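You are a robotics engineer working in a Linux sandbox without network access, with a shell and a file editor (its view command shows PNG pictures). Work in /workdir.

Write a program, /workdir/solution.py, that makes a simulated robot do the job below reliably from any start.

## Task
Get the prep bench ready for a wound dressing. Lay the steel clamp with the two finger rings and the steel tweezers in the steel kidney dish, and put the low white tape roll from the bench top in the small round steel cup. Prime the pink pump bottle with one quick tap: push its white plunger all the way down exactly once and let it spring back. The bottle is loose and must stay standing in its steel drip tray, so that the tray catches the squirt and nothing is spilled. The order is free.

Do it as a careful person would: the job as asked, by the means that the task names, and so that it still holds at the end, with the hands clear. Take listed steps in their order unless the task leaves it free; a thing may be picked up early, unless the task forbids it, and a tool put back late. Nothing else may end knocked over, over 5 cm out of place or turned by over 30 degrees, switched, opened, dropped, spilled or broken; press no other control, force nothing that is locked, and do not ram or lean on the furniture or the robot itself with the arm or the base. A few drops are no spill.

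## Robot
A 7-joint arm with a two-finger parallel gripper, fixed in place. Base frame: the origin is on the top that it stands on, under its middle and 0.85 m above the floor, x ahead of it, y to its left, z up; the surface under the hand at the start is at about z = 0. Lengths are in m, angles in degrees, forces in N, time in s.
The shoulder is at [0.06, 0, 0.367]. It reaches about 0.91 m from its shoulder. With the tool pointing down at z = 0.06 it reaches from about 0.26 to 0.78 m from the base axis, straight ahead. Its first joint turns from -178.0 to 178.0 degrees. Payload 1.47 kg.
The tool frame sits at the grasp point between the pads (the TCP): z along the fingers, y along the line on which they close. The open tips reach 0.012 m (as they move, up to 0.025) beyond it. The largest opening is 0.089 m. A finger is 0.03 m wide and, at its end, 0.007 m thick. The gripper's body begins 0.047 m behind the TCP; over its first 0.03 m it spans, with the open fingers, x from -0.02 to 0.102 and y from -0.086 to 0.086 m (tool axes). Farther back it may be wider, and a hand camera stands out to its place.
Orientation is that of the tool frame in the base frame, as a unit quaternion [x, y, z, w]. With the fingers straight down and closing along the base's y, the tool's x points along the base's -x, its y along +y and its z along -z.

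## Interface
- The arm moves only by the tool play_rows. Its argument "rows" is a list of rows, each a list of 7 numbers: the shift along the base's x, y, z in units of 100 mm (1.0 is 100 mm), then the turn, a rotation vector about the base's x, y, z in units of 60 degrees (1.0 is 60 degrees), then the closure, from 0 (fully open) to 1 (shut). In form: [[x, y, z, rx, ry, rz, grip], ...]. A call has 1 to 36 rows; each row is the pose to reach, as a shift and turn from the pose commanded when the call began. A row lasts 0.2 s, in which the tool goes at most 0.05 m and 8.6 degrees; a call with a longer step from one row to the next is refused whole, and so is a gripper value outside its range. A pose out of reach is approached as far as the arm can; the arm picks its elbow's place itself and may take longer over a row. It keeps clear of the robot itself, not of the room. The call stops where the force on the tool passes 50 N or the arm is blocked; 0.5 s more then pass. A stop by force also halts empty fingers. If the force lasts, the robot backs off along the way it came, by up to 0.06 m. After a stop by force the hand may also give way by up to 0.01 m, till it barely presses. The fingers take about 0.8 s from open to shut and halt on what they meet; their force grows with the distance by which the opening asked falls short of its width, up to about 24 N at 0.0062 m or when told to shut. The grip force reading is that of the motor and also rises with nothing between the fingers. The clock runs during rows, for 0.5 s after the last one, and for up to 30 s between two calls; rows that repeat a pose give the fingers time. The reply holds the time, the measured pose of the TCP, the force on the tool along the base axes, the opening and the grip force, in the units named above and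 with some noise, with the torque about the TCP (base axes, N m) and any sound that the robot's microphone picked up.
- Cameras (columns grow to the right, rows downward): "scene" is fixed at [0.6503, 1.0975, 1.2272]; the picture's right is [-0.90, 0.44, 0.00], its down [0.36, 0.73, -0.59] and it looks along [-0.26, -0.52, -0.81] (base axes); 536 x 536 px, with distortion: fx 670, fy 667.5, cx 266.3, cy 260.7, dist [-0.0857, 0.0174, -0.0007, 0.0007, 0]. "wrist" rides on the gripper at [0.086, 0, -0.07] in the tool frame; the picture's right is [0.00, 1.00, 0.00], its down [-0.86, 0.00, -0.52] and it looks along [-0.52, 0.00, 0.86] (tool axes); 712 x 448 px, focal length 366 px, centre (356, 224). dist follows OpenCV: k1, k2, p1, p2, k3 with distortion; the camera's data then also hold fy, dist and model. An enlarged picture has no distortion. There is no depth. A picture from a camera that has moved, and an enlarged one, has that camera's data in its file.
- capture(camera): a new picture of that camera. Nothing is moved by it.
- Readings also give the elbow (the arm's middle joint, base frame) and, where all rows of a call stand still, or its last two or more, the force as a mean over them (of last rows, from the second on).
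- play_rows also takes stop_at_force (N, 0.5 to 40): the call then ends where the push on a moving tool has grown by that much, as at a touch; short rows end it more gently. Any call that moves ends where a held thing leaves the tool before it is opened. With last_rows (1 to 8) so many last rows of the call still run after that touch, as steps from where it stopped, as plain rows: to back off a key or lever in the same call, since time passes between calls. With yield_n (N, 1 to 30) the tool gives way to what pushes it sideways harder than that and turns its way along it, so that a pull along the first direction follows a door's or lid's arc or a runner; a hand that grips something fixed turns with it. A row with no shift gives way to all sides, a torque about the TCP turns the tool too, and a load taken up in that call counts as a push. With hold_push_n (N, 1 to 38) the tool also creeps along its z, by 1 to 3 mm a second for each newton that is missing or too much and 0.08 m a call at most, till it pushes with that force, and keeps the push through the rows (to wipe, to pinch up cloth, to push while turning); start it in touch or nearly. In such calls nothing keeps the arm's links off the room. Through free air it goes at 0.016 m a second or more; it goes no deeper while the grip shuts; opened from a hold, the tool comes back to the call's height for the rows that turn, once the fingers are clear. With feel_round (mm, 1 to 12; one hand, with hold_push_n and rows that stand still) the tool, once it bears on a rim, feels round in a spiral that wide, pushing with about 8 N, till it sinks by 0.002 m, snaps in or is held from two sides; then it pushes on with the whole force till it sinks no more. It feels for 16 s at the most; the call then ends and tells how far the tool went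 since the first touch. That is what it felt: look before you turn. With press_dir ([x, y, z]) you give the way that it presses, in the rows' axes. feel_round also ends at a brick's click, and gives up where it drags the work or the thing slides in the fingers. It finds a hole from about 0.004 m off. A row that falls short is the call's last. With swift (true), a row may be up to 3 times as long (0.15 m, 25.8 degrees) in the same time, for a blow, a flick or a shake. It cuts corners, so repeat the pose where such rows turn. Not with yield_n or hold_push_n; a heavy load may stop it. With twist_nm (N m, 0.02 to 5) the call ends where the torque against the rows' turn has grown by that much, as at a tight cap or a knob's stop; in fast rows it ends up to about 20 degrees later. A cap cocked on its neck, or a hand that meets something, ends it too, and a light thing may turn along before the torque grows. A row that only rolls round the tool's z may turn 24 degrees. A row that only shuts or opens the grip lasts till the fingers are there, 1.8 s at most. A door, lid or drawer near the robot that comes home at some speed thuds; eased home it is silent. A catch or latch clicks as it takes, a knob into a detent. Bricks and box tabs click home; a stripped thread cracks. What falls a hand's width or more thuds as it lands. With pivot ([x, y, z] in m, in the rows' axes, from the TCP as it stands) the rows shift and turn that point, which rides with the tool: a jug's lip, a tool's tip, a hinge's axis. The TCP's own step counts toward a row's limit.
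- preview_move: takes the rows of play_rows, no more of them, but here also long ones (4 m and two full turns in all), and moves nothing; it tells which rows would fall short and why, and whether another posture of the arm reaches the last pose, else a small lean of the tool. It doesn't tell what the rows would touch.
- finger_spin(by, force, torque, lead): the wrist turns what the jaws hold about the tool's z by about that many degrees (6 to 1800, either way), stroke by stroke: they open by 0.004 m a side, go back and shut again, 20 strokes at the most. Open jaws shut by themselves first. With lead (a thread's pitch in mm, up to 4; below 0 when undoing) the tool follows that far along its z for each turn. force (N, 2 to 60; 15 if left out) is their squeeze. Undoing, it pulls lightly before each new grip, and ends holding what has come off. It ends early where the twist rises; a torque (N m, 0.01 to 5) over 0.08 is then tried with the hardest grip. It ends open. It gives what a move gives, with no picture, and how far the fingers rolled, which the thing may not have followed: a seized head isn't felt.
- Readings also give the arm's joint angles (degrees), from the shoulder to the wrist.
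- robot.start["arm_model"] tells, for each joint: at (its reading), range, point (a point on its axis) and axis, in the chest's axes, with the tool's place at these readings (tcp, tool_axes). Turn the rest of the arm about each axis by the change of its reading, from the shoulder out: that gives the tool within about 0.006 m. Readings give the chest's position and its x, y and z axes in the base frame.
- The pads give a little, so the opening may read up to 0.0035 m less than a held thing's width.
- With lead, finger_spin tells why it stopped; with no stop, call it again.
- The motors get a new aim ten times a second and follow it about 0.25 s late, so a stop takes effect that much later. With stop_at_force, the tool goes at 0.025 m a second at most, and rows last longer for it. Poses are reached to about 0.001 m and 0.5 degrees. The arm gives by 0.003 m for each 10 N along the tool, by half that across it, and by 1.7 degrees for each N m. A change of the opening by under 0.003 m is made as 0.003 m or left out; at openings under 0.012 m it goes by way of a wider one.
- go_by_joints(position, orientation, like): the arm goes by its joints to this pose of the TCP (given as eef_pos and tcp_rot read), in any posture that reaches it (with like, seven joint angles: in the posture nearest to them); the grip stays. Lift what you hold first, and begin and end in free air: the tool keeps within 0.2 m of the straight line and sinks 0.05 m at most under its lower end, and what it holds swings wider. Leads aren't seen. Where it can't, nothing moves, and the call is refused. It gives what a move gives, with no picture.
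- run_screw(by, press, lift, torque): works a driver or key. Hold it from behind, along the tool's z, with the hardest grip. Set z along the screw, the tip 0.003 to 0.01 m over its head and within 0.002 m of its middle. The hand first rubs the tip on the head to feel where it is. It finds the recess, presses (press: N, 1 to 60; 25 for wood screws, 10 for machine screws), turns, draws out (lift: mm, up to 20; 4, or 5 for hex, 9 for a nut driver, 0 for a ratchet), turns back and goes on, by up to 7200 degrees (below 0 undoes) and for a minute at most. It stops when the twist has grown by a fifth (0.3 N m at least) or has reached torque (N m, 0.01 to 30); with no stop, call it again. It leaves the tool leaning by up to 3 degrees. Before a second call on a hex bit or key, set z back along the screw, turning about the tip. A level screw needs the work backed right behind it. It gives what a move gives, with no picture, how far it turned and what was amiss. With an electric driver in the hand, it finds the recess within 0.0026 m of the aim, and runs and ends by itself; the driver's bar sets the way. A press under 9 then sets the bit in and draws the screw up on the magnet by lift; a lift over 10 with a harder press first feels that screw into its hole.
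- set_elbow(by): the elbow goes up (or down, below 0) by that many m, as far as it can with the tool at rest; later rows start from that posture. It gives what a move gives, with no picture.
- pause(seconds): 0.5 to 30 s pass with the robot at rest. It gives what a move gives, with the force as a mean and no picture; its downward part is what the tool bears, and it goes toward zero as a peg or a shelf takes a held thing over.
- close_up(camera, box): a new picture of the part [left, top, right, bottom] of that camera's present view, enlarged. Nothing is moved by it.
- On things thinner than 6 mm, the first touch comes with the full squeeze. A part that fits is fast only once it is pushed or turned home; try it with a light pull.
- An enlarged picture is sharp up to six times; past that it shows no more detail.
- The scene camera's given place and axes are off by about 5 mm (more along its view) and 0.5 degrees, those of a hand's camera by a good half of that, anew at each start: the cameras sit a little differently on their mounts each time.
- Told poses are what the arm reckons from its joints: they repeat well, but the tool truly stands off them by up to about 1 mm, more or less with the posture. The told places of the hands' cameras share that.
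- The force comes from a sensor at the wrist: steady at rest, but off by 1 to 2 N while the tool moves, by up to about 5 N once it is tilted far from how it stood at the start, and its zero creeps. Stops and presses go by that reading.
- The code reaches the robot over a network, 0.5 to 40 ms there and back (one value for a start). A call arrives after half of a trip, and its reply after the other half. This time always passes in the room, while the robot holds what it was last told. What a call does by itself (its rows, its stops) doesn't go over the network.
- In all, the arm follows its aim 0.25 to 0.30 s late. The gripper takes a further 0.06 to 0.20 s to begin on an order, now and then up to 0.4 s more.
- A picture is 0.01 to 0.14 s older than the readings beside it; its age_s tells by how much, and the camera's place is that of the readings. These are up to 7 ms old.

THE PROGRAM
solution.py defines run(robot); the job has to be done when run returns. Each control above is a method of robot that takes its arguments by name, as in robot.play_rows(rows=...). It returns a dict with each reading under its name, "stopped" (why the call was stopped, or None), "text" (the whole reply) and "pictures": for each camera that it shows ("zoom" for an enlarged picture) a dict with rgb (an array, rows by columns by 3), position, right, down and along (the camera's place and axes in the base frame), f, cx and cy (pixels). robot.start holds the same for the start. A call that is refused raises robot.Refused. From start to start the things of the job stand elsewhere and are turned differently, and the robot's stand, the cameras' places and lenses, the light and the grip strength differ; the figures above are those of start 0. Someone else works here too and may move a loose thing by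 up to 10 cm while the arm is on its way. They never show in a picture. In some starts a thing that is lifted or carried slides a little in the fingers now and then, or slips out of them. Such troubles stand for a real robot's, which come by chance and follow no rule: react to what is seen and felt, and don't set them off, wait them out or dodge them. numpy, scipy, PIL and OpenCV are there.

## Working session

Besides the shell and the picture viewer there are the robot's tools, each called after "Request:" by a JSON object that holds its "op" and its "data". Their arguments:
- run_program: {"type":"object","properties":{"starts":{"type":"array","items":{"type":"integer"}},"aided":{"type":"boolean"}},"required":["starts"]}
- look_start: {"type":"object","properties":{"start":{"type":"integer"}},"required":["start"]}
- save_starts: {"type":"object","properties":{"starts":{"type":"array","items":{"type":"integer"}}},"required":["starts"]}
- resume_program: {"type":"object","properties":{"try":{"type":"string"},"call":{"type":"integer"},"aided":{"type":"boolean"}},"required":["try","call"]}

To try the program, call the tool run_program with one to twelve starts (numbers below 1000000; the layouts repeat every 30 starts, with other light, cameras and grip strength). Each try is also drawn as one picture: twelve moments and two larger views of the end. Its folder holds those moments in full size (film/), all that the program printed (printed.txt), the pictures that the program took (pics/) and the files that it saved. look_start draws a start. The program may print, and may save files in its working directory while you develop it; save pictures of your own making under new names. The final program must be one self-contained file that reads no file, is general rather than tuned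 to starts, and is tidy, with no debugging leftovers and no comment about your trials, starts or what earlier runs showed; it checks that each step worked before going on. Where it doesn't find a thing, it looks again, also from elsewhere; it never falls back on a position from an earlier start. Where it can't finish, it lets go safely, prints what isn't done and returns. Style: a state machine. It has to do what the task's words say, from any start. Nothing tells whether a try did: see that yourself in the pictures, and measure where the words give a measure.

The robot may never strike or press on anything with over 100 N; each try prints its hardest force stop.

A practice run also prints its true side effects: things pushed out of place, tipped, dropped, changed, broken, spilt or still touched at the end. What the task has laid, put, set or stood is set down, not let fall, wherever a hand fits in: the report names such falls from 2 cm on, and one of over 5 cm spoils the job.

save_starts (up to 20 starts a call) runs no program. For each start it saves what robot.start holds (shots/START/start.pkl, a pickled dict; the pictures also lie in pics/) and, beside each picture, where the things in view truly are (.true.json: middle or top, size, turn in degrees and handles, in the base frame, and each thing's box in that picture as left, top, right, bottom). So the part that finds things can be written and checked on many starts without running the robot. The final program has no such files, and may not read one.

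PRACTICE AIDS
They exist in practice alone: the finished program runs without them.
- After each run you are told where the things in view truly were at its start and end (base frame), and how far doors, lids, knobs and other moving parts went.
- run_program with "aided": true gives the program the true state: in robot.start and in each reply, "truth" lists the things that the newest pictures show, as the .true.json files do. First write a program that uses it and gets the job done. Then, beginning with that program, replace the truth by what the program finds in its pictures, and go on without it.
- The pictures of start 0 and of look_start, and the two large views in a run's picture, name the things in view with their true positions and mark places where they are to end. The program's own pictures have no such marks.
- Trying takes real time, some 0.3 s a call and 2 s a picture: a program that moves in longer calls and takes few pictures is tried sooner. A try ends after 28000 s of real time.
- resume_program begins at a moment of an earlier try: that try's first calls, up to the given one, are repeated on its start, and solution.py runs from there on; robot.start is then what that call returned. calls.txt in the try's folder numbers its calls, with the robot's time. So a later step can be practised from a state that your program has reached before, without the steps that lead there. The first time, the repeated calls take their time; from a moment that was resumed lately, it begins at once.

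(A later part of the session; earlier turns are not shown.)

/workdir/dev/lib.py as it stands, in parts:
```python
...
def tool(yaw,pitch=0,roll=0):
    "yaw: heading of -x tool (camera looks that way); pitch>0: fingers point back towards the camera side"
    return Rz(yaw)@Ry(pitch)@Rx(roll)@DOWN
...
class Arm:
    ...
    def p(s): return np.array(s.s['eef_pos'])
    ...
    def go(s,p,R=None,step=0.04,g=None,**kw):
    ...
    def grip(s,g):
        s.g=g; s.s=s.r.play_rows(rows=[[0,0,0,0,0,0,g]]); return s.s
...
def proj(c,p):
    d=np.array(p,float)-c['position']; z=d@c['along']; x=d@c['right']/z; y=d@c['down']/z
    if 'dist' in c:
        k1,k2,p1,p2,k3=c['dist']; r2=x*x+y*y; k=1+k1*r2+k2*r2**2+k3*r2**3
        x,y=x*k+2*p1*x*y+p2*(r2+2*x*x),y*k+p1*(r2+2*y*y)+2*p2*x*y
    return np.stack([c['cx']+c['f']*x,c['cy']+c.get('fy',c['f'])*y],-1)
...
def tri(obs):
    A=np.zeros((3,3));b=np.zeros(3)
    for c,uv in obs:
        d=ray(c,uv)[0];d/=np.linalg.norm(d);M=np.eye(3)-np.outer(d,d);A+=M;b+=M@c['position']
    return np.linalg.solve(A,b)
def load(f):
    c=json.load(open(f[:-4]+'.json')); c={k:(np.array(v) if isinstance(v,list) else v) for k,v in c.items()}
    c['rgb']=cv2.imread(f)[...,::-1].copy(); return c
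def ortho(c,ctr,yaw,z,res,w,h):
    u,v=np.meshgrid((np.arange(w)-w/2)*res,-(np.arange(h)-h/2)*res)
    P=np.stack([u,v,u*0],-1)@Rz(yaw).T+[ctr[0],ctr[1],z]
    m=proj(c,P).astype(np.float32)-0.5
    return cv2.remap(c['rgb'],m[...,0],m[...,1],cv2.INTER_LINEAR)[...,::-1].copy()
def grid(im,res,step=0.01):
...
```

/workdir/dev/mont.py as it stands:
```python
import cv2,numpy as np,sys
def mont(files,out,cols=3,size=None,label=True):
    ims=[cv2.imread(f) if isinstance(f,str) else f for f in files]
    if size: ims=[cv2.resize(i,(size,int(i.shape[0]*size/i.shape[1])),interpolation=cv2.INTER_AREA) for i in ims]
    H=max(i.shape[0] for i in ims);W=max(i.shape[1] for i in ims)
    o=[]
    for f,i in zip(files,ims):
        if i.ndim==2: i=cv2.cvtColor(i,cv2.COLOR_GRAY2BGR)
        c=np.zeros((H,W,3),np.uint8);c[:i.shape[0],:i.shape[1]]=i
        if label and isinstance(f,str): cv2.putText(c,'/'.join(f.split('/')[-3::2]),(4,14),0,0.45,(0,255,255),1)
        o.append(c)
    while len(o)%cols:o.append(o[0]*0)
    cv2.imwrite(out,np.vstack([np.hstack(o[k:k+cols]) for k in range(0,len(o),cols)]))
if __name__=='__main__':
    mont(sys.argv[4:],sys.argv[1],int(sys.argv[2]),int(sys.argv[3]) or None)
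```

View /workdir/dev/a.png

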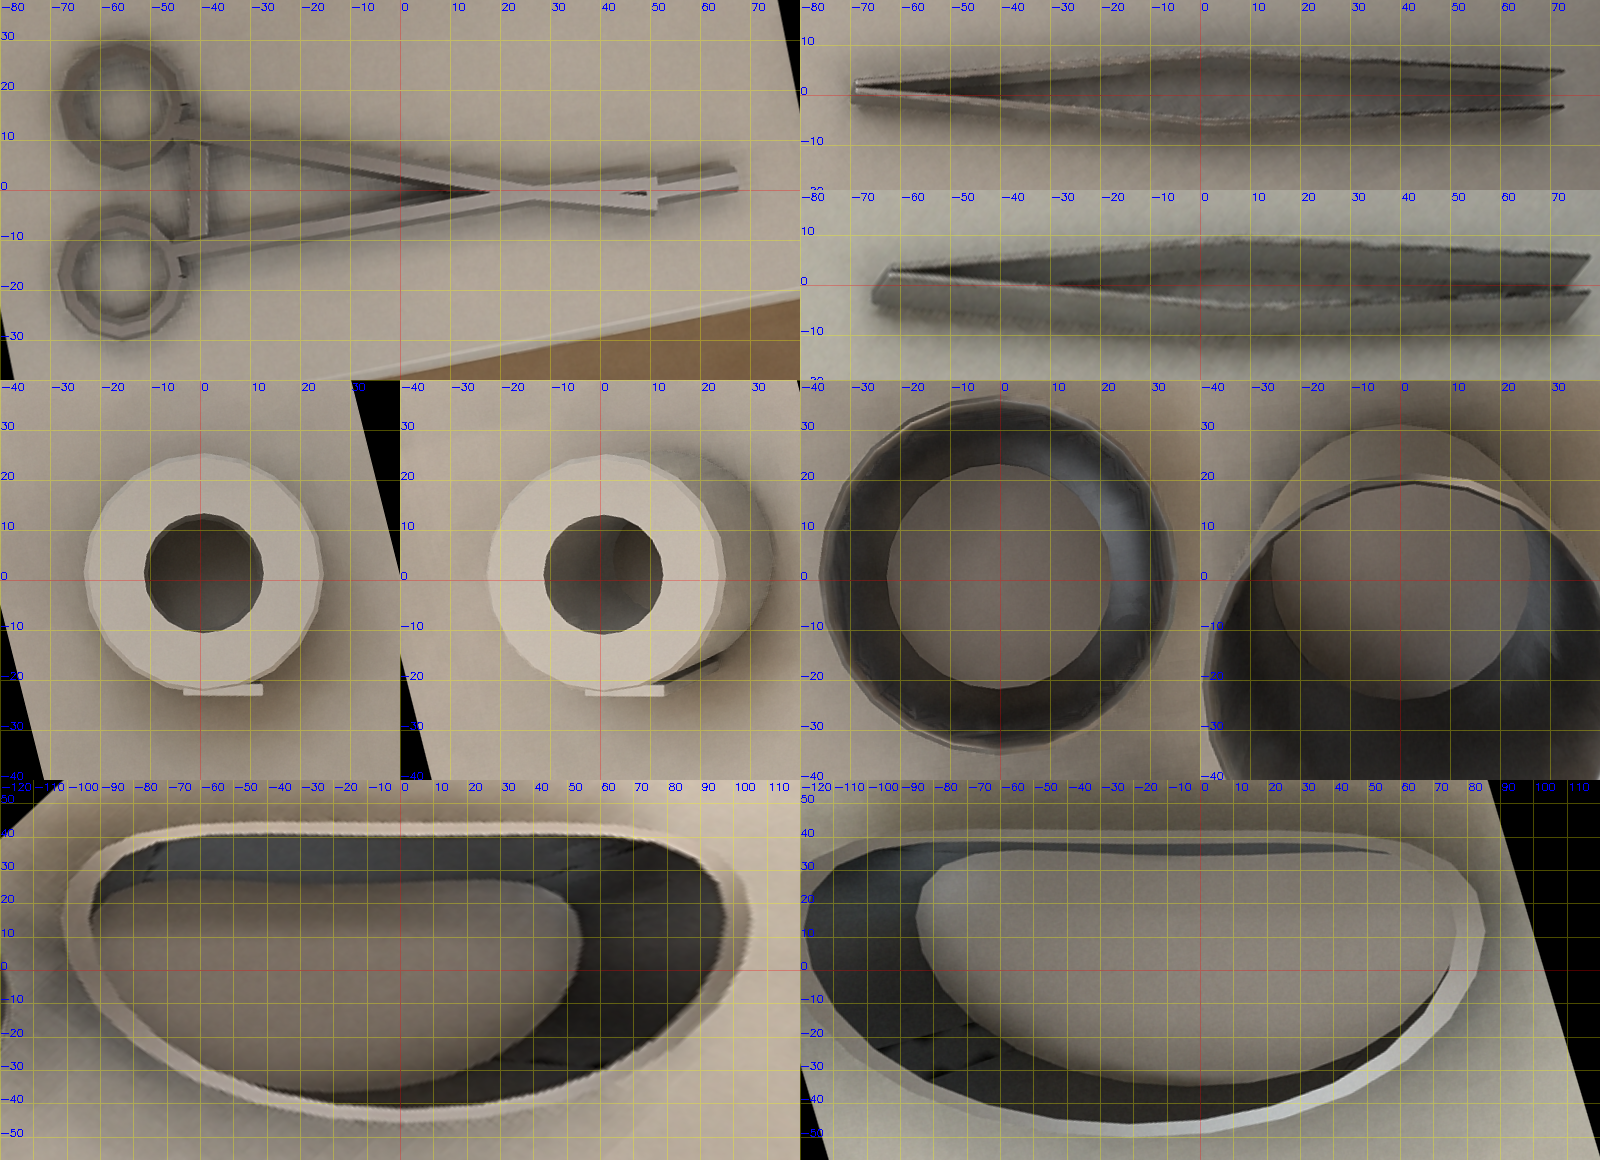

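View /workdir/dev/b.png

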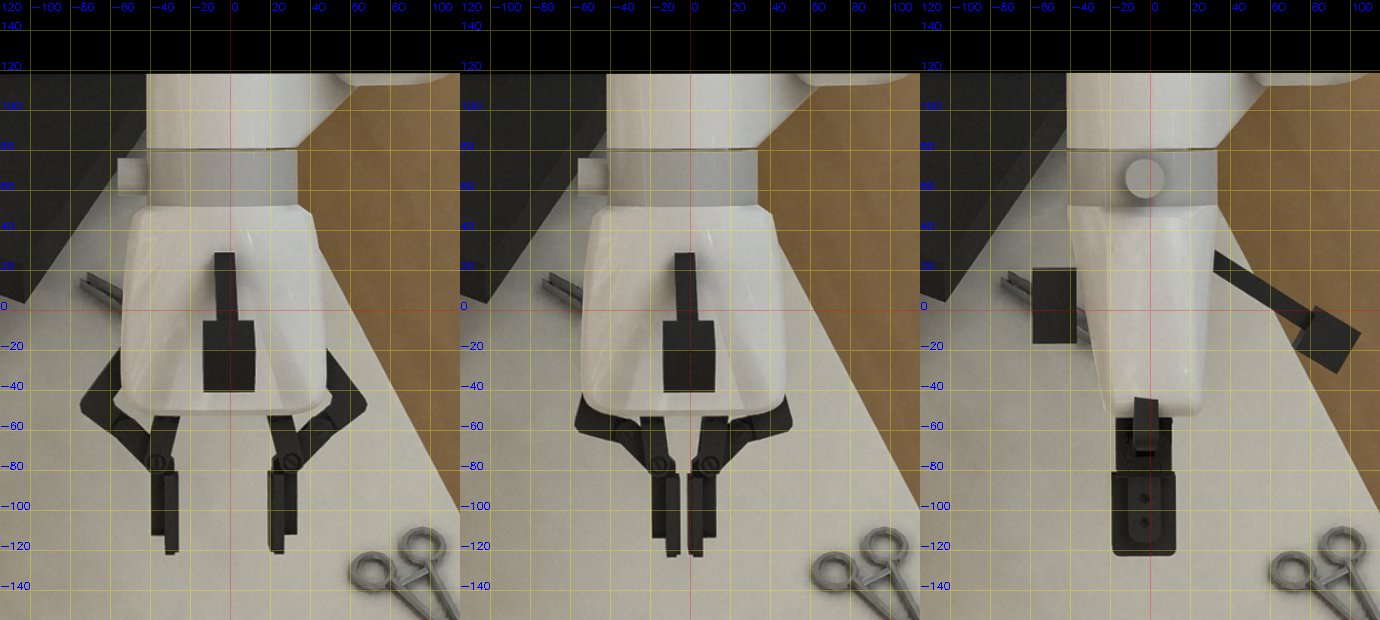

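```bash
cd /workdir; cat > dev/t2.py <<'E'
import sys; sys.path.insert(0,'/workdir/dev')
from lib import *
np.set_printoptions(precision=4,suppress=True)
S=lambda s:load(f'shots/{s}/pics/000_scene.png')
W=lambda s:load(f'shots/{s}/pics/000_wrist.png')
print('front-left',tri([(S(0),(299,180)),(S(11),(215,215)),(S(14),(351,205)),(S(5),(85,428)),(S(4),(331,411))]))
print('front-right',tri([(S(0),(236,93)),(S(11),(74,175)),(S(14),(267,113)),(S(6),(48,287))]))
print('back-left',tri([(S(0),(399,150)),(S(11),(276,166)),(S(14),(478,175)),(S(17),(231,133)),(S(9),(186,107))]))
print('pole foot',tri([(S(0),(377,141)),(S(11),(250,160)),(S(14),(453,161)),(S(17),(207,141)),(S(9),(164,96))]))
ims=[]
for s in (0,9,11,16,12,13):
    ims.append(grid(ortho(S(s),[0.3,0.3 if s not in(12,13) else 0],0,0,0.0018,536,536),0.0018,0.1))
from mont import mont
mont(ims,'dev/a.png')
mont([f'shots/{s}/pics/000_wrist.png' for s in (16,9,13,12,4,6,10,11,17)],'dev/b.png',3,530)
E
python3 dev/t2.py
```

```text
front-left [0.1332 0.2155 0.1046]
front-right [ 0.1306 -0.1239  0.1059]
back-left [-0.1405  0.2146  0.0853]
pole foot [-0.1087  0.1722  0.104 ]
```

View /workdir/dev/a.png

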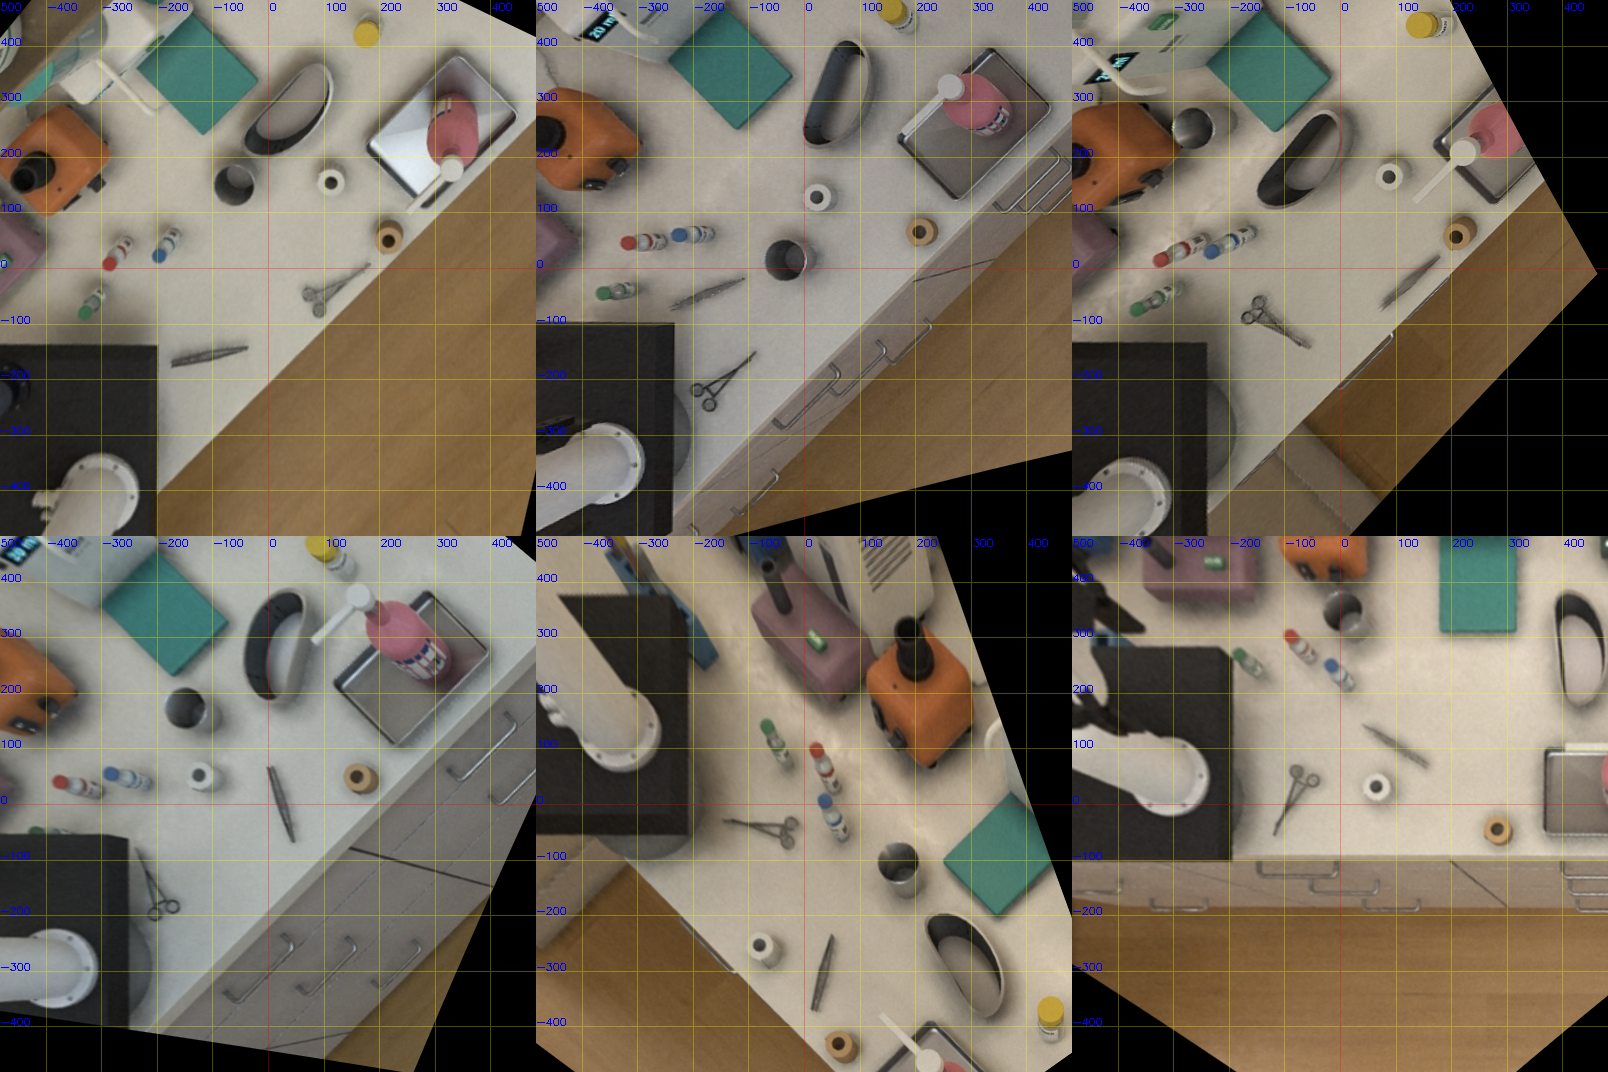

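```bash
cd /workdir; cat > solution.py <<'E'
import sys; sys.path.insert(0,'/workdir/dev')
from lib import *
def tip(w): return np.interp(w,[0,.008,.022,.036,.049,.067,.089],[.0245,.025,.0253,.0245,.0229,.0194,.0122])
def run(robot):
    a=Arm(robot)
    def sh(t): print(t,a.s['time'],a.s['eef_pos'],a.s['ft_force'],a.s['gripper_width'],a.s['grip_force'],[k for k in a.s if k not in('stopped','text','time','eef_pos','tcp_rot','ft_force','torque','gripper_width','grip_force','joint angles','elbow',"joints allow a turn about the tool's z of",'chest position','chest axes','truth','pictures')])
    def truth(): return {t['name']:t for t in robot.capture(camera='scene')['truth']}
    T=truth()
    a.s=robot.set_elbow(by=0.3); print(a.s['joint angles'])
    c=np.array(T['skin antiseptic pump head']['handles'][0]); h=np.degrees(np.arctan2(c[1],c[0]-.06))
    R=tool(h+180,42); off=R@[-0.015,0,0.0245]
    a.go(c-off+[0,0,0.07],R,g=0.98); a.s=robot.set_elbow(by=0.3); print(a.s['joint angles'])
    a.go(c-off+[0,0,0.004],R); a.go(c-off+[0,0,0.004],R); sh('over'); robot.capture(camera='wrist')
    for k in range(16):
        a.s=robot.play_rows(rows=[[0,0,-0.02,0,0,0,a.g]]*3); d=a.p+a.R@[-0.015,0,0.0245]-c
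        print(2*k-2,np.round(d*1000,1),a.s['ft_force'],a.s['text'].split('\n')[12:])
        if a.s['ft_force'][2]>36: break
    a.go(c-off+[0,0,0.07],R); sh('up'); robot.capture(camera='wrist')
    T=truth()
    t=np.array(T['white surgical tape']['centre']); cup=np.array(T['steel gallipot']['centre'])
    h=np.degrees(np.arctan2(t[1],t[0]-.06)); R=tool(h+180+(60 if h<60 else 90))
    a.go([t[0],t[1],0.3],R,g=0.25);a.go([t[0],t[1],0.1],R); T=truth(); t=np.array(T['white surgical tape']['centre'])
    a.go([t[0],t[1],0.1],R);a.go([t[0],t[1],0.019+tip(.047)],R,step=0.02); a.grip(1); sh('tape')
    a.go([t[0],t[1],0.1],R,step=0.02); a.go([cup[0],cup[1],0.1],R); a.go([cup[0],cup[1],0.075],R);a.go([cup[0],cup[1],0.075],R); robot.capture(camera='wrist')
    a.go([cup[0],cup[1],0.04],R,step=0.002,stop_at_force=2); sh('cup'); robot.capture(camera='wrist')
    a.grip(1-0.0505/0.089); sh('rel'); robot.capture(camera='wrist')
    a.go([cup[0],cup[1],0.2],R,step=0.02); sh('out'); truth()
E
```

```text
(no output)
```

Request:
{"op": "run_program", "data": {"starts": [1,2,8], "aided": true}}

```text
start 1: the program ran to its end; ended at 48 s after 43 calls; force stops 0; side effects: none; picture: runs/005_start1/film.png
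truly, at the start (base frame, m): artery clamp middle [0.398, 0.456, 0.003], turned 44.0 degrees; steel kidney dish middle [0.365, 0.571, 0.019], turned 43.0 degrees; dressing forceps middle [0.22, 0.349, 0.004], turned 24.0 degrees; white surgical tape middle [0.291, 0.227, 0.013], turned -46.0 degrees; steel gallipot middle [0.094, 0.445, 0.021], turned -39.0 degrees; skin antiseptic pump head middle [0.623, 0.566, 0.188], slid to -0.0 (shut 0.0, open 0.018)
truly, at the end (base frame, m): artery clamp middle [0.398, 0.456, 0.003], turned 44.0 degrees; steel kidney dish middle [0.365, 0.571, 0.019], turned 43.0 degrees; dressing forceps middle [0.22, 0.349, 0.004], turned 24.0 degrees; white surgical tape middle [0.094, 0.446, 0.017], turned -47.0 degrees; steel gallipot middle [0.094, 0.445, 0.021], turned -38.0 degrees; skin antiseptic pump head middle [0.623, 0.567, 0.188], slid to -0.0 (shut 0.0, open 0.018); vortex speed dial middle [0.019, 0.479, 0.046], turned to 0.0 degrees (shut 0.0, open 200.0); vortex mixer switch middle [-0.022, 0.444, 0.046], turned to -7.0 degrees (shut -7.0, open 7.0); one percent lidocaine vial middle [0.134, 0.361, 0.03], turned 56.0 degrees; two percent lidocaine vial middle [0.049, 0.347, 0.03], turned 35.0 degrees; vortex mixer middle [-0.053, 0.52, 0.062], turned 45.0 degrees; cefazolin vial middle [0.007, 0.262, 0.029], turned 45.0 degrees; analyser run key middle [-0.138, 0.343, 0.055], slid to -0.0 (shut 0.0, open 0.004); dosing pump start key middle [0.162, 0.75, 0.14], slid to -0.0 (shut 0.0, open 0.004); saline dosing pump middle [0.131, 0.715, 0.16], turned 45.0 degrees; blood count analyser middle [-0.237, 0.378, 0.125], turned 45.0 degrees
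truly, parts that move: skin antiseptic pump head slides from 0 (shut) to 18 (open) mm: -0 at the start, -0 to 13.5 on the way, -0 at the end; top dressing drawer slides from 0 (shut) to 400 (open) mm: 0 at the start, 0 to 0 on the way, 0 at the end; dermatoscope button slides from 0 (shut) to 4 (open) mm: -0 at the start, -0 to -0 on the way, -0 at the end; vortex speed dial turns from 0 (shut) to 200 (open) degrees: 0 at the start, 0 to 0 on the way, 0 at the end; top drug drawer slides from 0 (shut) to 400 (open) mm: 0 at the start, 0 to 0 on the way, 0 at the end; vortex mixer switch turns from -7 (shut) to 7 (open) degrees: -7 at the start, -7 to -7 on the way, -7 at the end; analyser run key slides from 0 (shut) to 4 (open) mm: -0 at the start, -0 to -0 on the way, -0 at the end; middle drug drawer slides from 0 (shut) to 400 (open) mm: 0 at the start, 0 to 0 on the way, 0 at the end
[0.5, 0.1, 0.1] ['chest axes: [[1.0, 0.0, 0.0], [0.0, 1.0, 0.0], [0.0, 0.0, 1.0]]']
0 [-0.4  0.5  0.5] [1.2, -0.3, 0.1] ['chest axes: [[1.0, 0.0, 0.0], [0.0, 1.0, 0.0], [0.0, 0.0, 1.0]]']
2 [-0.1  0.1  0.1] [2.1, 0.8, 2.7] ['chest axes: [[1.0, 0.0, 0.0], [0.0, 1.0, 0.0], [0.0, 0.0, 1.0]]']
4 [-0.4  0.3 -1. ] [0.6, -0.7, 3.8] ['chest axes: [[1.0, 0.0, 0.0001], [0.0, 1.0, 0.0001], [-0.0001, -0.0001, 1.0]]']
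6 [-0.3  0.2 -2.1] [-0.1, -0.7, 4.5] ['chest axes: [[1.0, 0.0, 0.0001], [0.0, 1.0, 0.0001], [-0.0001, -0.0001, 1.0]]']
8 [-0.2  0.3 -3.4] [-0.5, -1.1, 5.5] ['chest axes: [[1.0, 0.0, 0.0001], [0.0, 1.0, 0.0001], [-0.0001, -0.0001, 1.0]]']
10 [-0.1  0.4 -4.4] [-0.6, -1.4, 6.3] ['chest axes: [[1.0, 0.0, 0.0001], [0.0, 1.0, 0.0001], [-0.0001, -0.0001, 1.0]]']
12 [-0.1  0.9 -5.1] [-0.9, -1.4, 7.1] ['chest axes: [[1.0, 0.0, 0.0002], [0.0, 1.0, 0.0001], [-0.0002, -0.0001, 1.0]]']
14 [ 0.1  0.9 -6.1] [-0.5, -2.1, 7.6] ['chest axes: [[1.0, 0.0, 0.0002], [0.0, 1.0, 0.0002], [-0.0002, -0.0002, 1.0]]']
16 [ 0.5  1.2 -7.3] [-0.9, -1.9, 8.7] ['chest axes: [[1.0, 0.0, 0.0002], [0.0, 1.0, 0.0002], [-0.0002, -0.0002, 1.0]]']
18 [ 0.2  1.  -8.3] [-1.0, -1.8, 9.4] ['chest axes: [[1.0, 0.0, 0.0002], [0.0, 1.0, 0.0002], [-0.0002, -0.0002, 1.0]]']
20 [ 0.5  1.3 -9.5] [-1.1, -2.4, 10.3] ['chest axes: [[1.0, 0.0, 0.0002], [0.0, 1.0, 0.0002], [-0.0002, -0.0002, 1.0]]']
22 [  0.4   1.3 -10.1] [-1.5, -2.2, 10.8] ['chest axes: [[1.0, 0.0, 0.0002], [0.0, 1.0, 0.0002], [-0.0002, -0.0002, 1.0]]']
24 [  0.9   1.7 -12.1] [-1.4, -2.4, 12.1] ['chest axes: [[1.0, 0.0, 0.0003], [0.0, 1.0, 0.0002], [-0.0003, -0.0002, 1.0]]']
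26 [  0.8   1.8 -12.9] [-1.0, -2.7, 12.2] ['chest axes: [[1.0, 0.0, 0.0003], [0.0, 1.0, 0.0003], [-0.0003, -0.0003, 1.0]]']
28 [  0.6   1.6 -13.7] [-1.1, -2.6, 13.2] ['chest axes: [[1.0, 0.0, 0.0003], [0.0, 1.0, 0.0003], [-0.0003, -0.0003, 1.0]]']
stopped stopped in row 3: the held thing left the tool; the commanded pose is now the measured one
up 29.1 [0.6319, 0.5749, 0.282] [1.7, 0.0, 0.4] 0.0019 0.0 ['stopped in row 3']
tape 38.6 [0.2898, 0.2269, 0.0419] [0.5, 0.1, 0.1] 0.0451 28.0 ['mean force']
stopped stopped in row 7: the force on the tool changed by as much as was asked; the commanded pose now lies on the row's line, as far along as the tool got
cup 45.4 [0.0942, 0.4457, 0.0662] [-0.3, 0.0, 1.0] 0.0451 27.7 ['stopped in row 7']
rel 46.3 [0.0942, 0.4456, 0.066] [-0.2, 0.0, 0.3] 0.0499 0.0 ['mean force']
out 48.5 [0.0934, 0.4448, 0.2] [0.3, -0.1, 0.1] 0.0499 0.0 []

start 2: the program ran to its end; ended at 47 s after 43 calls; force stops 0; side effects: none; picture: runs/005_start2/film.png
truly, at the start (base frame, m): artery clamp middle [0.353, -0.038, 0.003], turned -70.0 degrees; steel kidney dish middle [0.681, 0.187, 0.019], turned -165.0 degrees; dressing forceps middle [0.263, 0.047, 0.004], turned -84.0 degrees; white surgical tape middle [0.54, 0.07, 0.013], turned -67.0 degrees; steel gallipot middle [0.453, 0.202, 0.021], turned -10.0 degrees; skin antiseptic pump head middle [0.841, 0.01, 0.188], slid to -0.0 (shut 0.0, open 0.018)
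truly, at the end (base frame, m): artery clamp middle [0.353, -0.038, 0.003], turned -70.0 degrees; steel kidney dish middle [0.681, 0.187, 0.019], turned -165.0 degrees; dressing forceps middle [0.263, 0.047, 0.004], turned -84.0 degrees; white surgical tape middle [0.454, 0.201, 0.017], turned -66.0 degrees; steel gallipot middle [0.454, 0.202, 0.021], turned -10.0 degrees; skin antiseptic pump head middle [0.841, 0.01, 0.188], slid to -0.0 (shut 0.0, open 0.018); one percent lidocaine vial middle [0.35, 0.21, 0.03], turned 10.0 degrees; two percent lidocaine vial middle [0.28, 0.26, 0.03], turned -10.0 degrees; vortex speed dial middle [0.352, 0.375, 0.046], turned to 0.0 degrees (shut 0.0, open 200.0); cefazolin vial middle [0.19, 0.23, 0.029], turned 0.0 degrees; vortex mixer middle [0.33, 0.455, 0.062], turned 0.0 degrees; dosing pump start key middle [0.645, 0.466, 0.14], slid to -0.0 (shut 0.0, open 0.004); beige surgical tape middle [0.63, -0.06, 0.013], turned -90.0 degrees; saline dosing pump middle [0.598, 0.463, 0.16], turned 0.0 degrees; analyser run key middle [0.145, 0.39, 0.055], slid to -0.0 (shut 0.0, open 0.004); saline tank lid middle [0.594, 0.562, 0.323], turned to -0.0 degrees (shut 0.0, open 105.0)
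truly, parts that move: skin antiseptic pump head slides from 0 (shut) to 18 (open) mm: -0 at the start, -0 to 14.9 on the way, -0 at the end; dermatoscope button slides from 0 (shut) to 4 (open) mm: -0 at the start, -0 to -0 on the way, -0 at the end; top dressing drawer slides from 0 (shut) to 400 (open) mm: 0 at the start, 0 to 0 on the way, 0 at the end; dosing pump start key slides from 0 (shut) to 4 (open) mm: -0 at the start, -0 to -0 on the way, -0 at the end; top drug drawer slides from 0 (shut) to 400 (open) mm: 0 at the start, 0 to 0 on the way, 0 at the end; saline tank lid turns from 0 (shut) to 105 (open) degrees: -0 at the start, -0 to -0 on the way, -0 at the end; vortex speed dial turns from 0 (shut) to 200 (open) degrees: 0 at the start, 0 to 0 on the way, 0 at the end; analyser run key slides from 0 (shut) to 4 (open) mm: -0 at the start, -0 to -0 on the way, -0 at the end
0.8543, 0.0106, 0.2303] [-0.1, -0.4, -0.2] 0.0013 0.0 []
-2 [-0.5  0.8  1.7] [0.0, -0.4, -0.2] ['chest axes: [[1.0, 0.0, 0.0], [0.0, 1.0, 0.0], [0.0, 0.0, 1.0]]']
0 [-0.5  0.8  0.1] [0.0, 0.1, 0.7] ['chest axes: [[1.0, 0.0, 0.0], [0.0, 1.0, 0.0], [0.0, 0.0, 1.0]]']
2 [-0.8  0.5 -0.4] [-1.0, -0.5, 2.7] ['chest axes: [[1.0, 0.0, 0.0001], [0.0, 1.0, 0.0], [-0.0001, 0.0, 1.0]]']
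4 [-0.5  0.2 -1.8] [-1.4, -0.5, 3.8] ['chest axes: [[1.0, 0.0, 0.0001], [0.0, 1.0, 0.0], [-0.0001, 0.0, 1.0]]']
6 [-0.2  0.4 -3.1] [-2.0, -0.3, 4.5] ['chest axes: [[1.0, 0.0, 0.0001], [0.0, 1.0, 0.0], [-0.0001, 0.0, 1.0]]']
8 [-0.4  0.4 -4. ] [-2.3, -0.1, 5.0] ['chest axes: [[1.0, 0.0, 0.0002], [0.0, 1.0, 0.0], [-0.0002, 0.0, 1.0]]']
10 [-0.2  0.5 -4.9] [-2.5, -0.2, 5.7] ['chest axes: [[1.0, 0.0, 0.0002], [0.0, 1.0, 0.0], [-0.0002, 0.0, 1.0]]']
12 [ 0.4  0.2 -5.7] [-2.5, -0.3, 6.2] ['chest axes: [[1.0, 0.0, 0.0002], [0.0, 1.0, 0.0], [-0.0002, 0.0, 1.0]]']
14 [ 0.1  0.4 -7.3] [-2.7, 0.3, 7.4] ['chest axes: [[1.0, 0.0, 0.0002], [0.0, 1.0, 0.0], [-0.0002, 0.0, 1.0]]']
16 [ 0.2  0.5 -8.1] [-2.8, 0.3, 8.0] ['chest axes: [[1.0, 0.0, 0.0002], [0.0, 1.0, 0.0], [-0.0002, 0.0, 1.0]]']
18 [ 0.6  0.1 -9.1] [-3.0, 0.1, 8.8] ['chest axes: [[1.0, 0.0, 0.0003], [0.0, 1.0, 0.0], [-0.0003, 0.0, 1.0]]']
20 [  0.9   0.4 -10.5] [-3.2, -0.1, 9.7] ['chest axes: [[1.0, 0.0, 0.0003], [0.0, 1.0, 0.0], [-0.0003, 0.0, 1.0]]']
22 [  1.2   0.3 -11.5] [-3.5, -0.2, 10.3] ['chest axes: [[1.0, 0.0, 0.0003], [0.0, 1.0, 0.0], [-0.0003, 0.0, 1.0]]']
24 [  1.6   0.7 -12.7] [-3.7, -0.5, 11.3] ['chest axes: [[1.0, 0.0, 0.0003], [0.0, 1.0, 0.0], [-0.0003, 0.0, 1.0]]']
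26 [  1.3   0.5 -13.8] [-3.9, -0.2, 12.0] ['chest axes: [[1.0, 0.0, 0.0004], [0.0, 1.0, 0.0], [-0.0004, 0.0, 1.0]]']
28 [  1.6   0.5 -15.1] [-4.0, -0.3, 12.9] ['chest axes: [[1.0, 0.0, 0.0004], [0.0, 1.0, 0.0], [-0.0004, 0.0, 1.0]]']
stopped stopped in row 3: the held thing left the tool; the commanded pose is now the measured one
up 29.9 [0.8528, 0.0095, 0.283] [0.1, -0.4, -0.1] 0.0019 0.1 ['stopped in row 3']
tape 38.5 [0.5398, 0.0703, 0.0422] [0.1, 0.1, 0.3] 0.0435 26.6 ['mean force']
stopped stopped in row 7: the force on the tool changed by as much as was asked; the commanded pose now lies on the row's line, as far along as the tool got
cup 44.4 [0.4534, 0.2021, 0.0657] [0.1, 0.0, 0.5] 0.0435 26.6 ['stopped in row 7']
rel 45.3 [0.4533, 0.2021, 0.0656] [0.2, 0.1, 0.2] 0.0509 0.0 ['mean force']
out 47.3 [0.4524, 0.2017, 0.2007] [0.2, 0.1, -0.2] 0.0509 0.0 []

start 8: the program ran to its end; ended at 46 s after 43 calls; force stops 0; side effects: none; picture: runs/005_start8/film.png
truly, at the start (base frame, m): artery clamp middle [0.381, 0.463, 0.003], turned -141.0 degrees; steel kidney dish middle [0.355, 0.593, 0.019], turned 47.0 degrees; dressing forceps middle [0.465, 0.322, 0.004], turned 146.0 degrees; white surgical tape middle [0.32, 0.227, 0.013], turned -102.0 degrees; steel gallipot middle [0.256, 0.297, 0.021], turned 22.0 degrees; skin antiseptic pump head middle [0.623, 0.566, 0.188], slid to -0.0 (shut 0.0, open 0.018); electrode box middle [-0.11, 0.612, 0.585], turned 44.0 degrees; chlorhexidine bottle middle [-0.018, 0.691, 0.595], turned 42.0 degrees; one percent lidocaine vial middle [0.134, 0.361, 0.03], turned 55.0 degrees; two percent lidocaine vial middle [0.049, 0.346, 0.03], turned 35.0 degrees; vortex speed dial middle [0.019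, 0.479, 0.046], turned to 0.0 degrees (shut 0.0, open 200.0); saline tank lid middle [0.058, 0.782, 0.323], turned to -0.0 degrees (shut 0.0, open 105.0); formalin pot middle [-0.25, 0.452, 0.554], turned 37.0 degrees; vortex mixer switch middle [-0.022, 0.444, 0.046], turned to -7.0 degrees (shut -7.0, open 7.0)
truly, at the end (base frame, m): artery clamp middle [0.381, 0.463, 0.003], turned -141.0 degrees; steel kidney dish middle [0.355, 0.593, 0.019], turned 47.0 degrees; dressing forceps middle [0.465, 0.322, 0.004], turned 146.0 degrees; white surgical tape middle [0.255, 0.296, 0.017], turned -99.0 degrees; steel gallipot middle [0.255, 0.296, 0.021], turned 22.0 degrees; skin antiseptic pump head middle [0.623, 0.567, 0.188], slid to -0.0 (shut 0.0, open 0.018); one percent lidocaine vial middle [0.134, 0.361, 0.03], turned 55.0 degrees; two percent lidocaine vial middle [0.049, 0.346, 0.03], turned 35.0 degrees; cefazolin vial middle [0.007, 0.262, 0.029], turned 45.0 degrees; beige surgical tape middle [0.523, 0.368, 0.013], turned -45.0 degrees; top drug drawer middle [0.092, 0.174, -0.147], slid to 0.0 (shut 0.0, open 0.4); vortex mixer middle [-0.053, 0.52, 0.062], turned 45.0 degrees
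truly, parts that move: skin antiseptic pump head slides from 0 (shut) to 18 (open) mm: -0 at the start, -0 to 14.1 on the way, -0 at the end; vortex speed dial turns from 0 (shut) to 200 (open) degrees: 0 at the start, 0 to 0 on the way, 0 at the end; saline tank lid turns from 0 (shut) to 105 (open) degrees: -0 at the start, -0 to -0 on the way, -0 at the end; vortex mixer switch turns from -7 (shut) to 7 (open) degrees: -7 at the start, -7 to -7 on the way, -7 at the end; dermatoscope button slides from 0 (shut) to 4 (open) mm: -0 at the start, -0 to -0 on the way, -0 at the end; top dressing drawer slides from 0 (shut) to 400 (open) mm: 0 at the start, 0 to 0 on the way, 0 at the end; top drug drawer slides from 0 (shut) to 400 (open) mm: 0 at the start, 0 to 0 on the way, 0 at the end; middle drug drawer slides from 0 (shut) to 400 (open) mm: 0 at the start, 0 to 0 on the way, 0 at the end
: [[1.0, 0.0, 0.0], [0.0, 1.0, 0.0], [0.0, 0.0, 1.0]]']
0 [-0.6  0.2  0.2] [0.3, -0.1, 2.2] ['chest axes: [[1.0, 0.0, 0.0001], [0.0, 1.0, 0.0], [-0.0001, 0.0, 1.0]]']
2 [-0.7  0.2 -0.6] [-0.2, -0.8, 3.4] ['chest axes: [[1.0, 0.0, 0.0001], [0.0, 1.0, 0.0001], [-0.0001, -0.0001, 1.0]]']
4 [-0.5  0.2 -1.4] [-0.5, -1.4, 4.0] ['chest axes: [[1.0, 0.0, 0.0001], [0.0, 1.0, 0.0001], [-0.0001, -0.0001, 1.0]]']
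6 [-0.5  0.3 -2.5] [-1.2, -1.6, 5.1] ['chest axes: [[1.0, 0.0, 0.0001], [0.0, 1.0, 0.0001], [-0.0001, -0.0001, 1.0]]']
8 [-0.2  0.3 -3.5] [-1.1, -1.6, 6.0] ['chest axes: [[1.0, 0.0, 0.0001], [0.0, 1.0, 0.0001], [-0.0001, -0.0001, 1.0]]']
10 [-0.1  0.6 -4.5] [-1.7, -1.9, 6.7] ['chest axes: [[1.0, 0.0, 0.0002], [0.0, 1.0, 0.0001], [-0.0002, -0.0001, 1.0]]']
12 [-0.5  0.3 -5.4] [-1.5, -1.9, 7.1] ['chest axes: [[1.0, 0.0, 0.0002], [0.0, 1.0, 0.0002], [-0.0002, -0.0002, 1.0]]']
14 [ 0.   1.1 -6.4] [-1.9, -1.9, 7.8] ['chest axes: [[1.0, 0.0, 0.0002], [0.0, 1.0, 0.0002], [-0.0002, -0.0002, 1.0]]']
16 [ 0.1  0.5 -7.6] [-2.0, -1.7, 8.9] ['chest axes: [[1.0, 0.0, 0.0002], [0.0, 1.0, 0.0002], [-0.0002, -0.0002, 1.0]]']
18 [-0.   0.9 -8.6] [-1.9, -2.2, 10.0] ['chest axes: [[1.0, 0.0, 0.0002], [0.0, 1.0, 0.0002], [-0.0002, -0.0002, 1.0]]']
20 [ 0.3  1.3 -9.8] [-1.9, -2.2, 10.8] ['chest axes: [[1.0, 0.0, 0.0002], [0.0, 1.0, 0.0002], [-0.0002, -0.0002, 1.0]]']
22 [  0.5   1.3 -10.8] [-2.0, -2.3, 11.4] ['chest axes: [[1.0, 0.0, 0.0003], [0.0, 1.0, 0.0002], [-0.0003, -0.0002, 1.0]]']
24 [  0.6   1.5 -11.9] [-2.4, -2.7, 12.3] ['chest axes: [[1.0, 0.0, 0.0003], [0.0, 1.0, 0.0003], [-0.0003, -0.0003, 1.0]]']
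26 [  0.8   1.4 -12.9] [-2.8, -2.4, 13.2] ['chest axes: [[1.0, 0.0, 0.0003], [0.0, 1.0, 0.0003], [-0.0003, -0.0003, 1.0]]']
28 [  0.5   1.6 -14. ] [-2.6, -2.7, 14.1] ['chest axes: [[1.0, 0.0, 0.0003], [0.0, 1.0, 0.0003], [-0.0003, -0.0003, 1.0]]']
stopped stopped in row 3: the held thing left the tool; the commanded pose is now the measured one
up 28.6 [0.6312, 0.5745, 0.2793] [0.0, 0.0, -0.5] 0.002 0.0 ['stopped in row 3']
tape 37.1 [0.3192, 0.2267, 0.0419] [0.2, 0.1, -0.1] 0.0444 27.0 ['mean force']
stopped stopped in row 7: the force on the tool changed by as much as was asked; the commanded pose now lies on the row's line, as far along as the tool got
cup 42.8 [0.2563, 0.2978, 0.0661] [0.5, 0.5, 0.3] 0.0444 27.2 ['stopped in row 7']
rel 43.8 [0.256, 0.296, 0.0659] [0.5, -0.2, -0.3] 0.0505 0.1 ['mean force']
out 45.7 [0.2563, 0.298, 0.2006] [0.2, 0.0, -0.5] 0.0505 0.0 []
```

```bash
cd /workdir; cat > solution.py <<'E'
import sys; sys.path.insert(0,'/workdir/dev')
from lib import *
def run(robot):
    a=Arm(robot); log=[]
    def truth(): return {t['name']:t for t in robot.capture(camera='scene')['truth']}
    T=truth()
    c=np.array(T['skin antiseptic pump head']['handles'][0]); h=np.degrees(np.arctan2(c[1],c[0]-.06))
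    far=np.hypot(c[0]-.06,c[1])>0.6
    for lean in ((42,) if far else (0,40)):
        R=tool(h+180,lean); tp=[-0.015 if lean else 0,0,0.0245]; off=R@tp
        a.go(c-off+[0,0,0.07],R,g=1); a.s=robot.set_elbow(by=0.3); print(a.s['joint angles'])
        for D in (10,20,30,40,50):
            a.go(c-off+[0,0,0.004],R); a.go(c-off+[0,0,0.004],R); s0=a.s
            robot.capture(camera='wrist')
            a.s=robot.play_rows(rows=[[0,0,-(D+4)/100*k,0,0,0,1] for k in(0.5,1)]); s1=a.s
            d=a.p+a.R@tp-c
            a.s=robot.pause(seconds=1.0); d2=a.p+a.R@tp-c
            print(D,np.round(d*1000,1),s1['ft_force'],np.round(d2*1000,1),a.s['ft_force'],np.round(Rot.from_matrix(a.R@R.T).as_rotvec(degrees=True),1),s1['stopped'],s1['text'].split('\n')[12:])
            log.append((D,s0,s1,a.s))
            F=a.s['ft_force'][2]
            a.s=robot.play_rows(rows=[[0,0,(D+4)/100*k,0,0,0,1] for k in(0.5,1)]); print('  back',np.round((a.p+a.R@tp-c)*1000,1),a.s['text'].split('\n')[12:])
            if F>20: break
        a.go(c-off+[0,0,0.1],R)
    u,v=proj(robot.start['pictures']['scene'],c-[0,0,0.12]); robot.close_up(camera='scene',box=[max(0,int(u-90)),max(0,int(v-90)),min(535,int(u+90)),min(535,int(v+90))])
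    pickle.dump(log,open('log.pkl','wb'))
E
```

```text
(no output)
```

Request:
{"op": "run_program", "data": {"starts": [3,7], "aided": true}}

```text
start 3: the program ran to its end; ended at 28 s after 29 calls; force stops 0; side effects: none; picture: runs/006_start3/film.png
truly, at the start (base frame, m): artery clamp middle [0.322, 0.281, 0.003], turned 68.0 degrees; steel kidney dish middle [0.307, 0.444, 0.019], turned -144.0 degrees; dressing forceps middle [0.444, 0.308, 0.004], turned 137.0 degrees; white surgical tape middle [0.493, 0.444, 0.013], turned 102.0 degrees; steel gallipot middle [0.166, 0.236, 0.021], turned -83.0 degrees; skin antiseptic pump head middle [0.623, 0.566, 0.188], slid to -0.0 (shut 0.0, open 0.018); beige surgical tape middle [0.523, 0.368, 0.013], turned -45.0 degrees; one percent lidocaine vial middle [0.134, 0.361, 0.03], turned 55.0 degrees
truly, at the end (base frame, m): artery clamp middle [0.322, 0.281, 0.003], turned 68.0 degrees; steel kidney dish middle [0.307, 0.444, 0.019], turned -144.0 degrees; dressing forceps middle [0.444, 0.308, 0.004], turned 137.0 degrees; white surgical tape middle [0.493, 0.444, 0.013], turned 102.0 degrees; steel gallipot middle [0.166, 0.236, 0.021], turned -83.0 degrees; skin antiseptic pump head middle [0.623, 0.567, 0.188], slid to -0.0 (shut 0.0, open 0.018); skin antiseptic pump middle [0.637, 0.581, 0.082], turned -45.0 degrees; steel instrument tray middle [0.615, 0.559, 0.012], turned 45.0 degrees; specimen pot cap middle [0.488, 0.743, 0.063], turned 45.0 degrees; dermatoscope button middle [0.592, 0.864, 0.1], slid to -0.0 (shut 0.0, open 0.004); specimen pot middle [0.488, 0.743, 0.033], turned 45.0 degrees; beige surgical tape middle [0.523, 0.368, 0.013], turned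 -45.0 degrees; dermatoscope middle [0.579, 0.877, 0.089], turned 45.0 degrees; used syringe middle [0.474, 0.842, 0.011], turned 52.0 degrees
truly, parts that move: skin antiseptic pump head slides from 0 (shut) to 18 (open) mm: -0 at the start, -0 to 14 on the way, -0 at the end; dermatoscope button slides from 0 (shut) to 4 (open) mm: -0 at the start, -0 to -0 on the way, -0 at the end; top dressing drawer slides from 0 (shut) to 400 (open) mm: 0 at the start, 0 to 0 on the way, 0 at the end
[49.0, 48.1, -5.4, 70.7, 8.6, 19.3, -5.4]
10 [ 0.8  0.7 -1.6] [-1.1, -2.0, 6.4] [ 0.8  0.6 -1.7] [-1.0, -1.9, 6.5] [ 0.6 -0.1  0.1] None []
  back [-0.3 -0.3  4.3] []
20 [ 1.3  1.4 -5.3] [-1.7, -2.8, 11.2] [ 1.2  1.4 -5.4] [-1.7, -3.0, 11.2] [ 0.9 -0.3  0.2] None []
  back [-0.6 -0.1  4.6] []
30 [ 3.2  3.3 -9.6] [-2.6, -3.3, 16.9] [ 3.2  3.2 -9.8] [-2.6, -3.3, 16.4] [ 1.2 -1.4 -0.4] None []
  back [0.1 0.4 3.9] []
40 [  4.9   3.2 -13.4] [-3.2, -4.1, 21.7] [  4.8   3.  -13.3] [-3.4, -4.1, 21.3] [ 1.5 -1.3 -0.1] None []
  back [ 0.8 -0.5  4.5] []

start 7: the program ran to its end; ended at 36 s after 38 calls; force stops 0; side effects: none; picture: runs/006_start7/film.png
truly, at the start (base frame, m): artery clamp middle [0.729, 0.844, 0.003], turned -103.0 degrees; steel kidney dish middle [0.531, 0.405, 0.019], turned 128.0 degrees; dressing forceps middle [0.567, 0.566, 0.004], turned 74.0 degrees; white surgical tape middle [0.567, 0.721, 0.013], turned 19.0 degrees; steel gallipot middle [0.693, 0.461, 0.021], turned 114.0 degrees; skin antiseptic pump head middle [0.296, 0.353, 0.188], slid to -0.0 (shut 0.0, open 0.018); skin antiseptic pump middle [0.283, 0.339, 0.082], turned 135.0 degrees; specimen pot cap middle [0.431, 0.177, 0.063], turned -135.0 degrees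; steel instrument tray middle [0.304, 0.361, 0.012], turned -135.0 degrees
truly, at the end (base frame, m): artery clamp middle [0.729, 0.844, 0.003], turned -103.0 degrees; steel kidney dish middle [0.531, 0.405, 0.019], turned 128.0 degrees; dressing forceps middle [0.567, 0.566, 0.004], turned 74.0 degrees; white surgical tape middle [0.567, 0.721, 0.013], turned 19.0 degrees; steel gallipot middle [0.693, 0.461, 0.021], turned 114.0 degrees; skin antiseptic pump head middle [0.297, 0.354, 0.188], slid to -0.0 (shut 0.0, open 0.018); skin antiseptic pump middle [0.284, 0.34, 0.082], turned 135.0 degrees; steel instrument tray middle [0.304, 0.361, 0.012], turned -135.0 degrees; specimen pot cap middle [0.431, 0.177, 0.063], turned -135.0 degrees; dermatoscope button middle [0.327, 0.055, 0.1], slid to -0.0 (shut 0.0, open 0.004); specimen pot middle [0.431, 0.177, 0.033], turned -135.0 degrees; dermatoscope middle [0.339, 0.042, 0.089], turned -135.0 degrees; beige surgical tape middle [0.396, 0.552, 0.013], turned 135.0 degrees; used syringe middle [0.445, 0.077, 0.011], turned -128.0 degrees
truly, parts that move: skin antiseptic pump head slides from 0 (shut) to 18 (open) mm: -0 at the start, -0 to 16.3 on the way, -0 at the end; dermatoscope button slides from 0 (shut) to 4 (open) mm: -0 at the start, -0 to -0 on the way, -0 at the end; top dressing drawer slides from 0 (shut) to 400 (open) mm: 0 at the start, 0 to 0 on the way, 0 at the end
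[38.1, -10.2, 17.8, 133.4, 3.8, 56.6, -3.2]
10 [ 0.6  1.  -4.3] [-2.1, -2.9, 11.5] [ 0.6  1.  -4.3] [-2.1, -2.9, 11.3] [ 0.2 -0.  -0.4] None []
  back [-0.3 -0.4  4.1] []
20 [  0.4   2.  -10. ] [-2.8, -4.9, 19.7] [  0.4   2.1 -10. ] [-2.8, -4.9, 20.2] [ 0.1 -0.1  0.1] None []
  back [-1.   0.2  4.2] []
[52.7, -28.5, 10.1, 167.6, 24.3, 1.2, -17.2]
10 [ 1.4  1.4 -4.6] [-2.0, -3.7, 10.9] [ 1.3  1.2 -4.6] [-1.9, -3.1, 10.7] [ 0.6 -0.3  0.3] None []
  back [0.3 0.7 4.4] []
20 [  2.3   2.9 -10.4] [-3.9, -4.1, 19.5] [  2.2   2.7 -10.4] [-3.6, -4.1, 19.6] [ 1.  -0.3  0.3] None []
  back [0.7 0.2 3.6] []
30 [  3.3   4.1 -16. ] [-3.2, -6.1, 28.4] [  3.1   3.8 -16.3] [-3.2, -6.3, 28.2] [ 1.  -0.6 -0. ] None []
  back [ 0.2 -0.2  3.8] []
```

```bash
cd /workdir; cat > solution.py <<'E'
import sys; sys.path.insert(0,'/workdir/dev')
from lib import *
def run(robot):
    a=Arm(robot); x0=a.p[0]
    mode={0.3917:'A',0.3415:'C',0.3733:'B',0.3703:'B'}[round(x0,4)]
    def truth(): return {t['name']:t for t in robot.capture(camera='scene')['truth']}
    T=truth()
    c=np.array(T['skin antiseptic pump head']['handles'][0]); h=np.degrees(np.arctan2(c[1],c[0]-.06))
    u,v=proj(robot.start['pictures']['scene'],c-[0,0,0.15]); box=[max(0,int(u-90)),max(0,int(v-90)),min(535,int(u+90)),min(535,int(v+90))]
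    robot.close_up(camera='scene',box=box)
    r=np.hypot(c[0]-.06,c[1]); lean=42 if r>0.6 else 20
    R=tool(h+180,lean); tp=[-0.015,0,0.0245]; off=R@tp
    a.go(c-off+[0,0,0.07],R,g=1); a.s=robot.set_elbow(by=0.3); print(a.s['joint angles'])
    a.go(c-off+[0,0,0.004],R); a.go(c-off+[0,0,0.004],R)
    give=(0.264+1.37*r*r)*1e-3*(44 if mode=='A' else 41)
    D=np.array([0,0,-0.022-give])-give*(0.367-0.18)/r*np.array([c[0]-.06,c[1],0])/r
    dn=[*map(float,D*10),0,0,0,1]; up=[0,0,0.2,0,0,0,1]
    def sh(): print(mode,a.s['time'],np.round((a.p+a.R@tp-c)*1000,1),a.s['ft_force'],a.s['stopped'],a.s['text'].split('\n')[12:])
    sh()
    if mode=='A':
        a.s=robot.play_rows(rows=[dn,dn,dn,up],swift=True,stop_at_force=38,last_rows=1); sh()
    if mode=='B':
        a.s=robot.play_rows(rows=[dn],swift=True); s1=a.s
        s2=robot.play_rows(rows=[[*map(float,-D*10+[0,0,0.2]),0,0,0,1]],swift=True); sh(); a.s=s2; sh()
    if mode=='C':
        a.s=robot.play_rows(rows=[dn,dn,up],swift=True); sh()
    a.go(c-off+[-0.05,-0.05,0.1],R); robot.capture(camera='wrist')
    robot.close_up(camera='scene',box=box)
E
```

```text
(no output)
```

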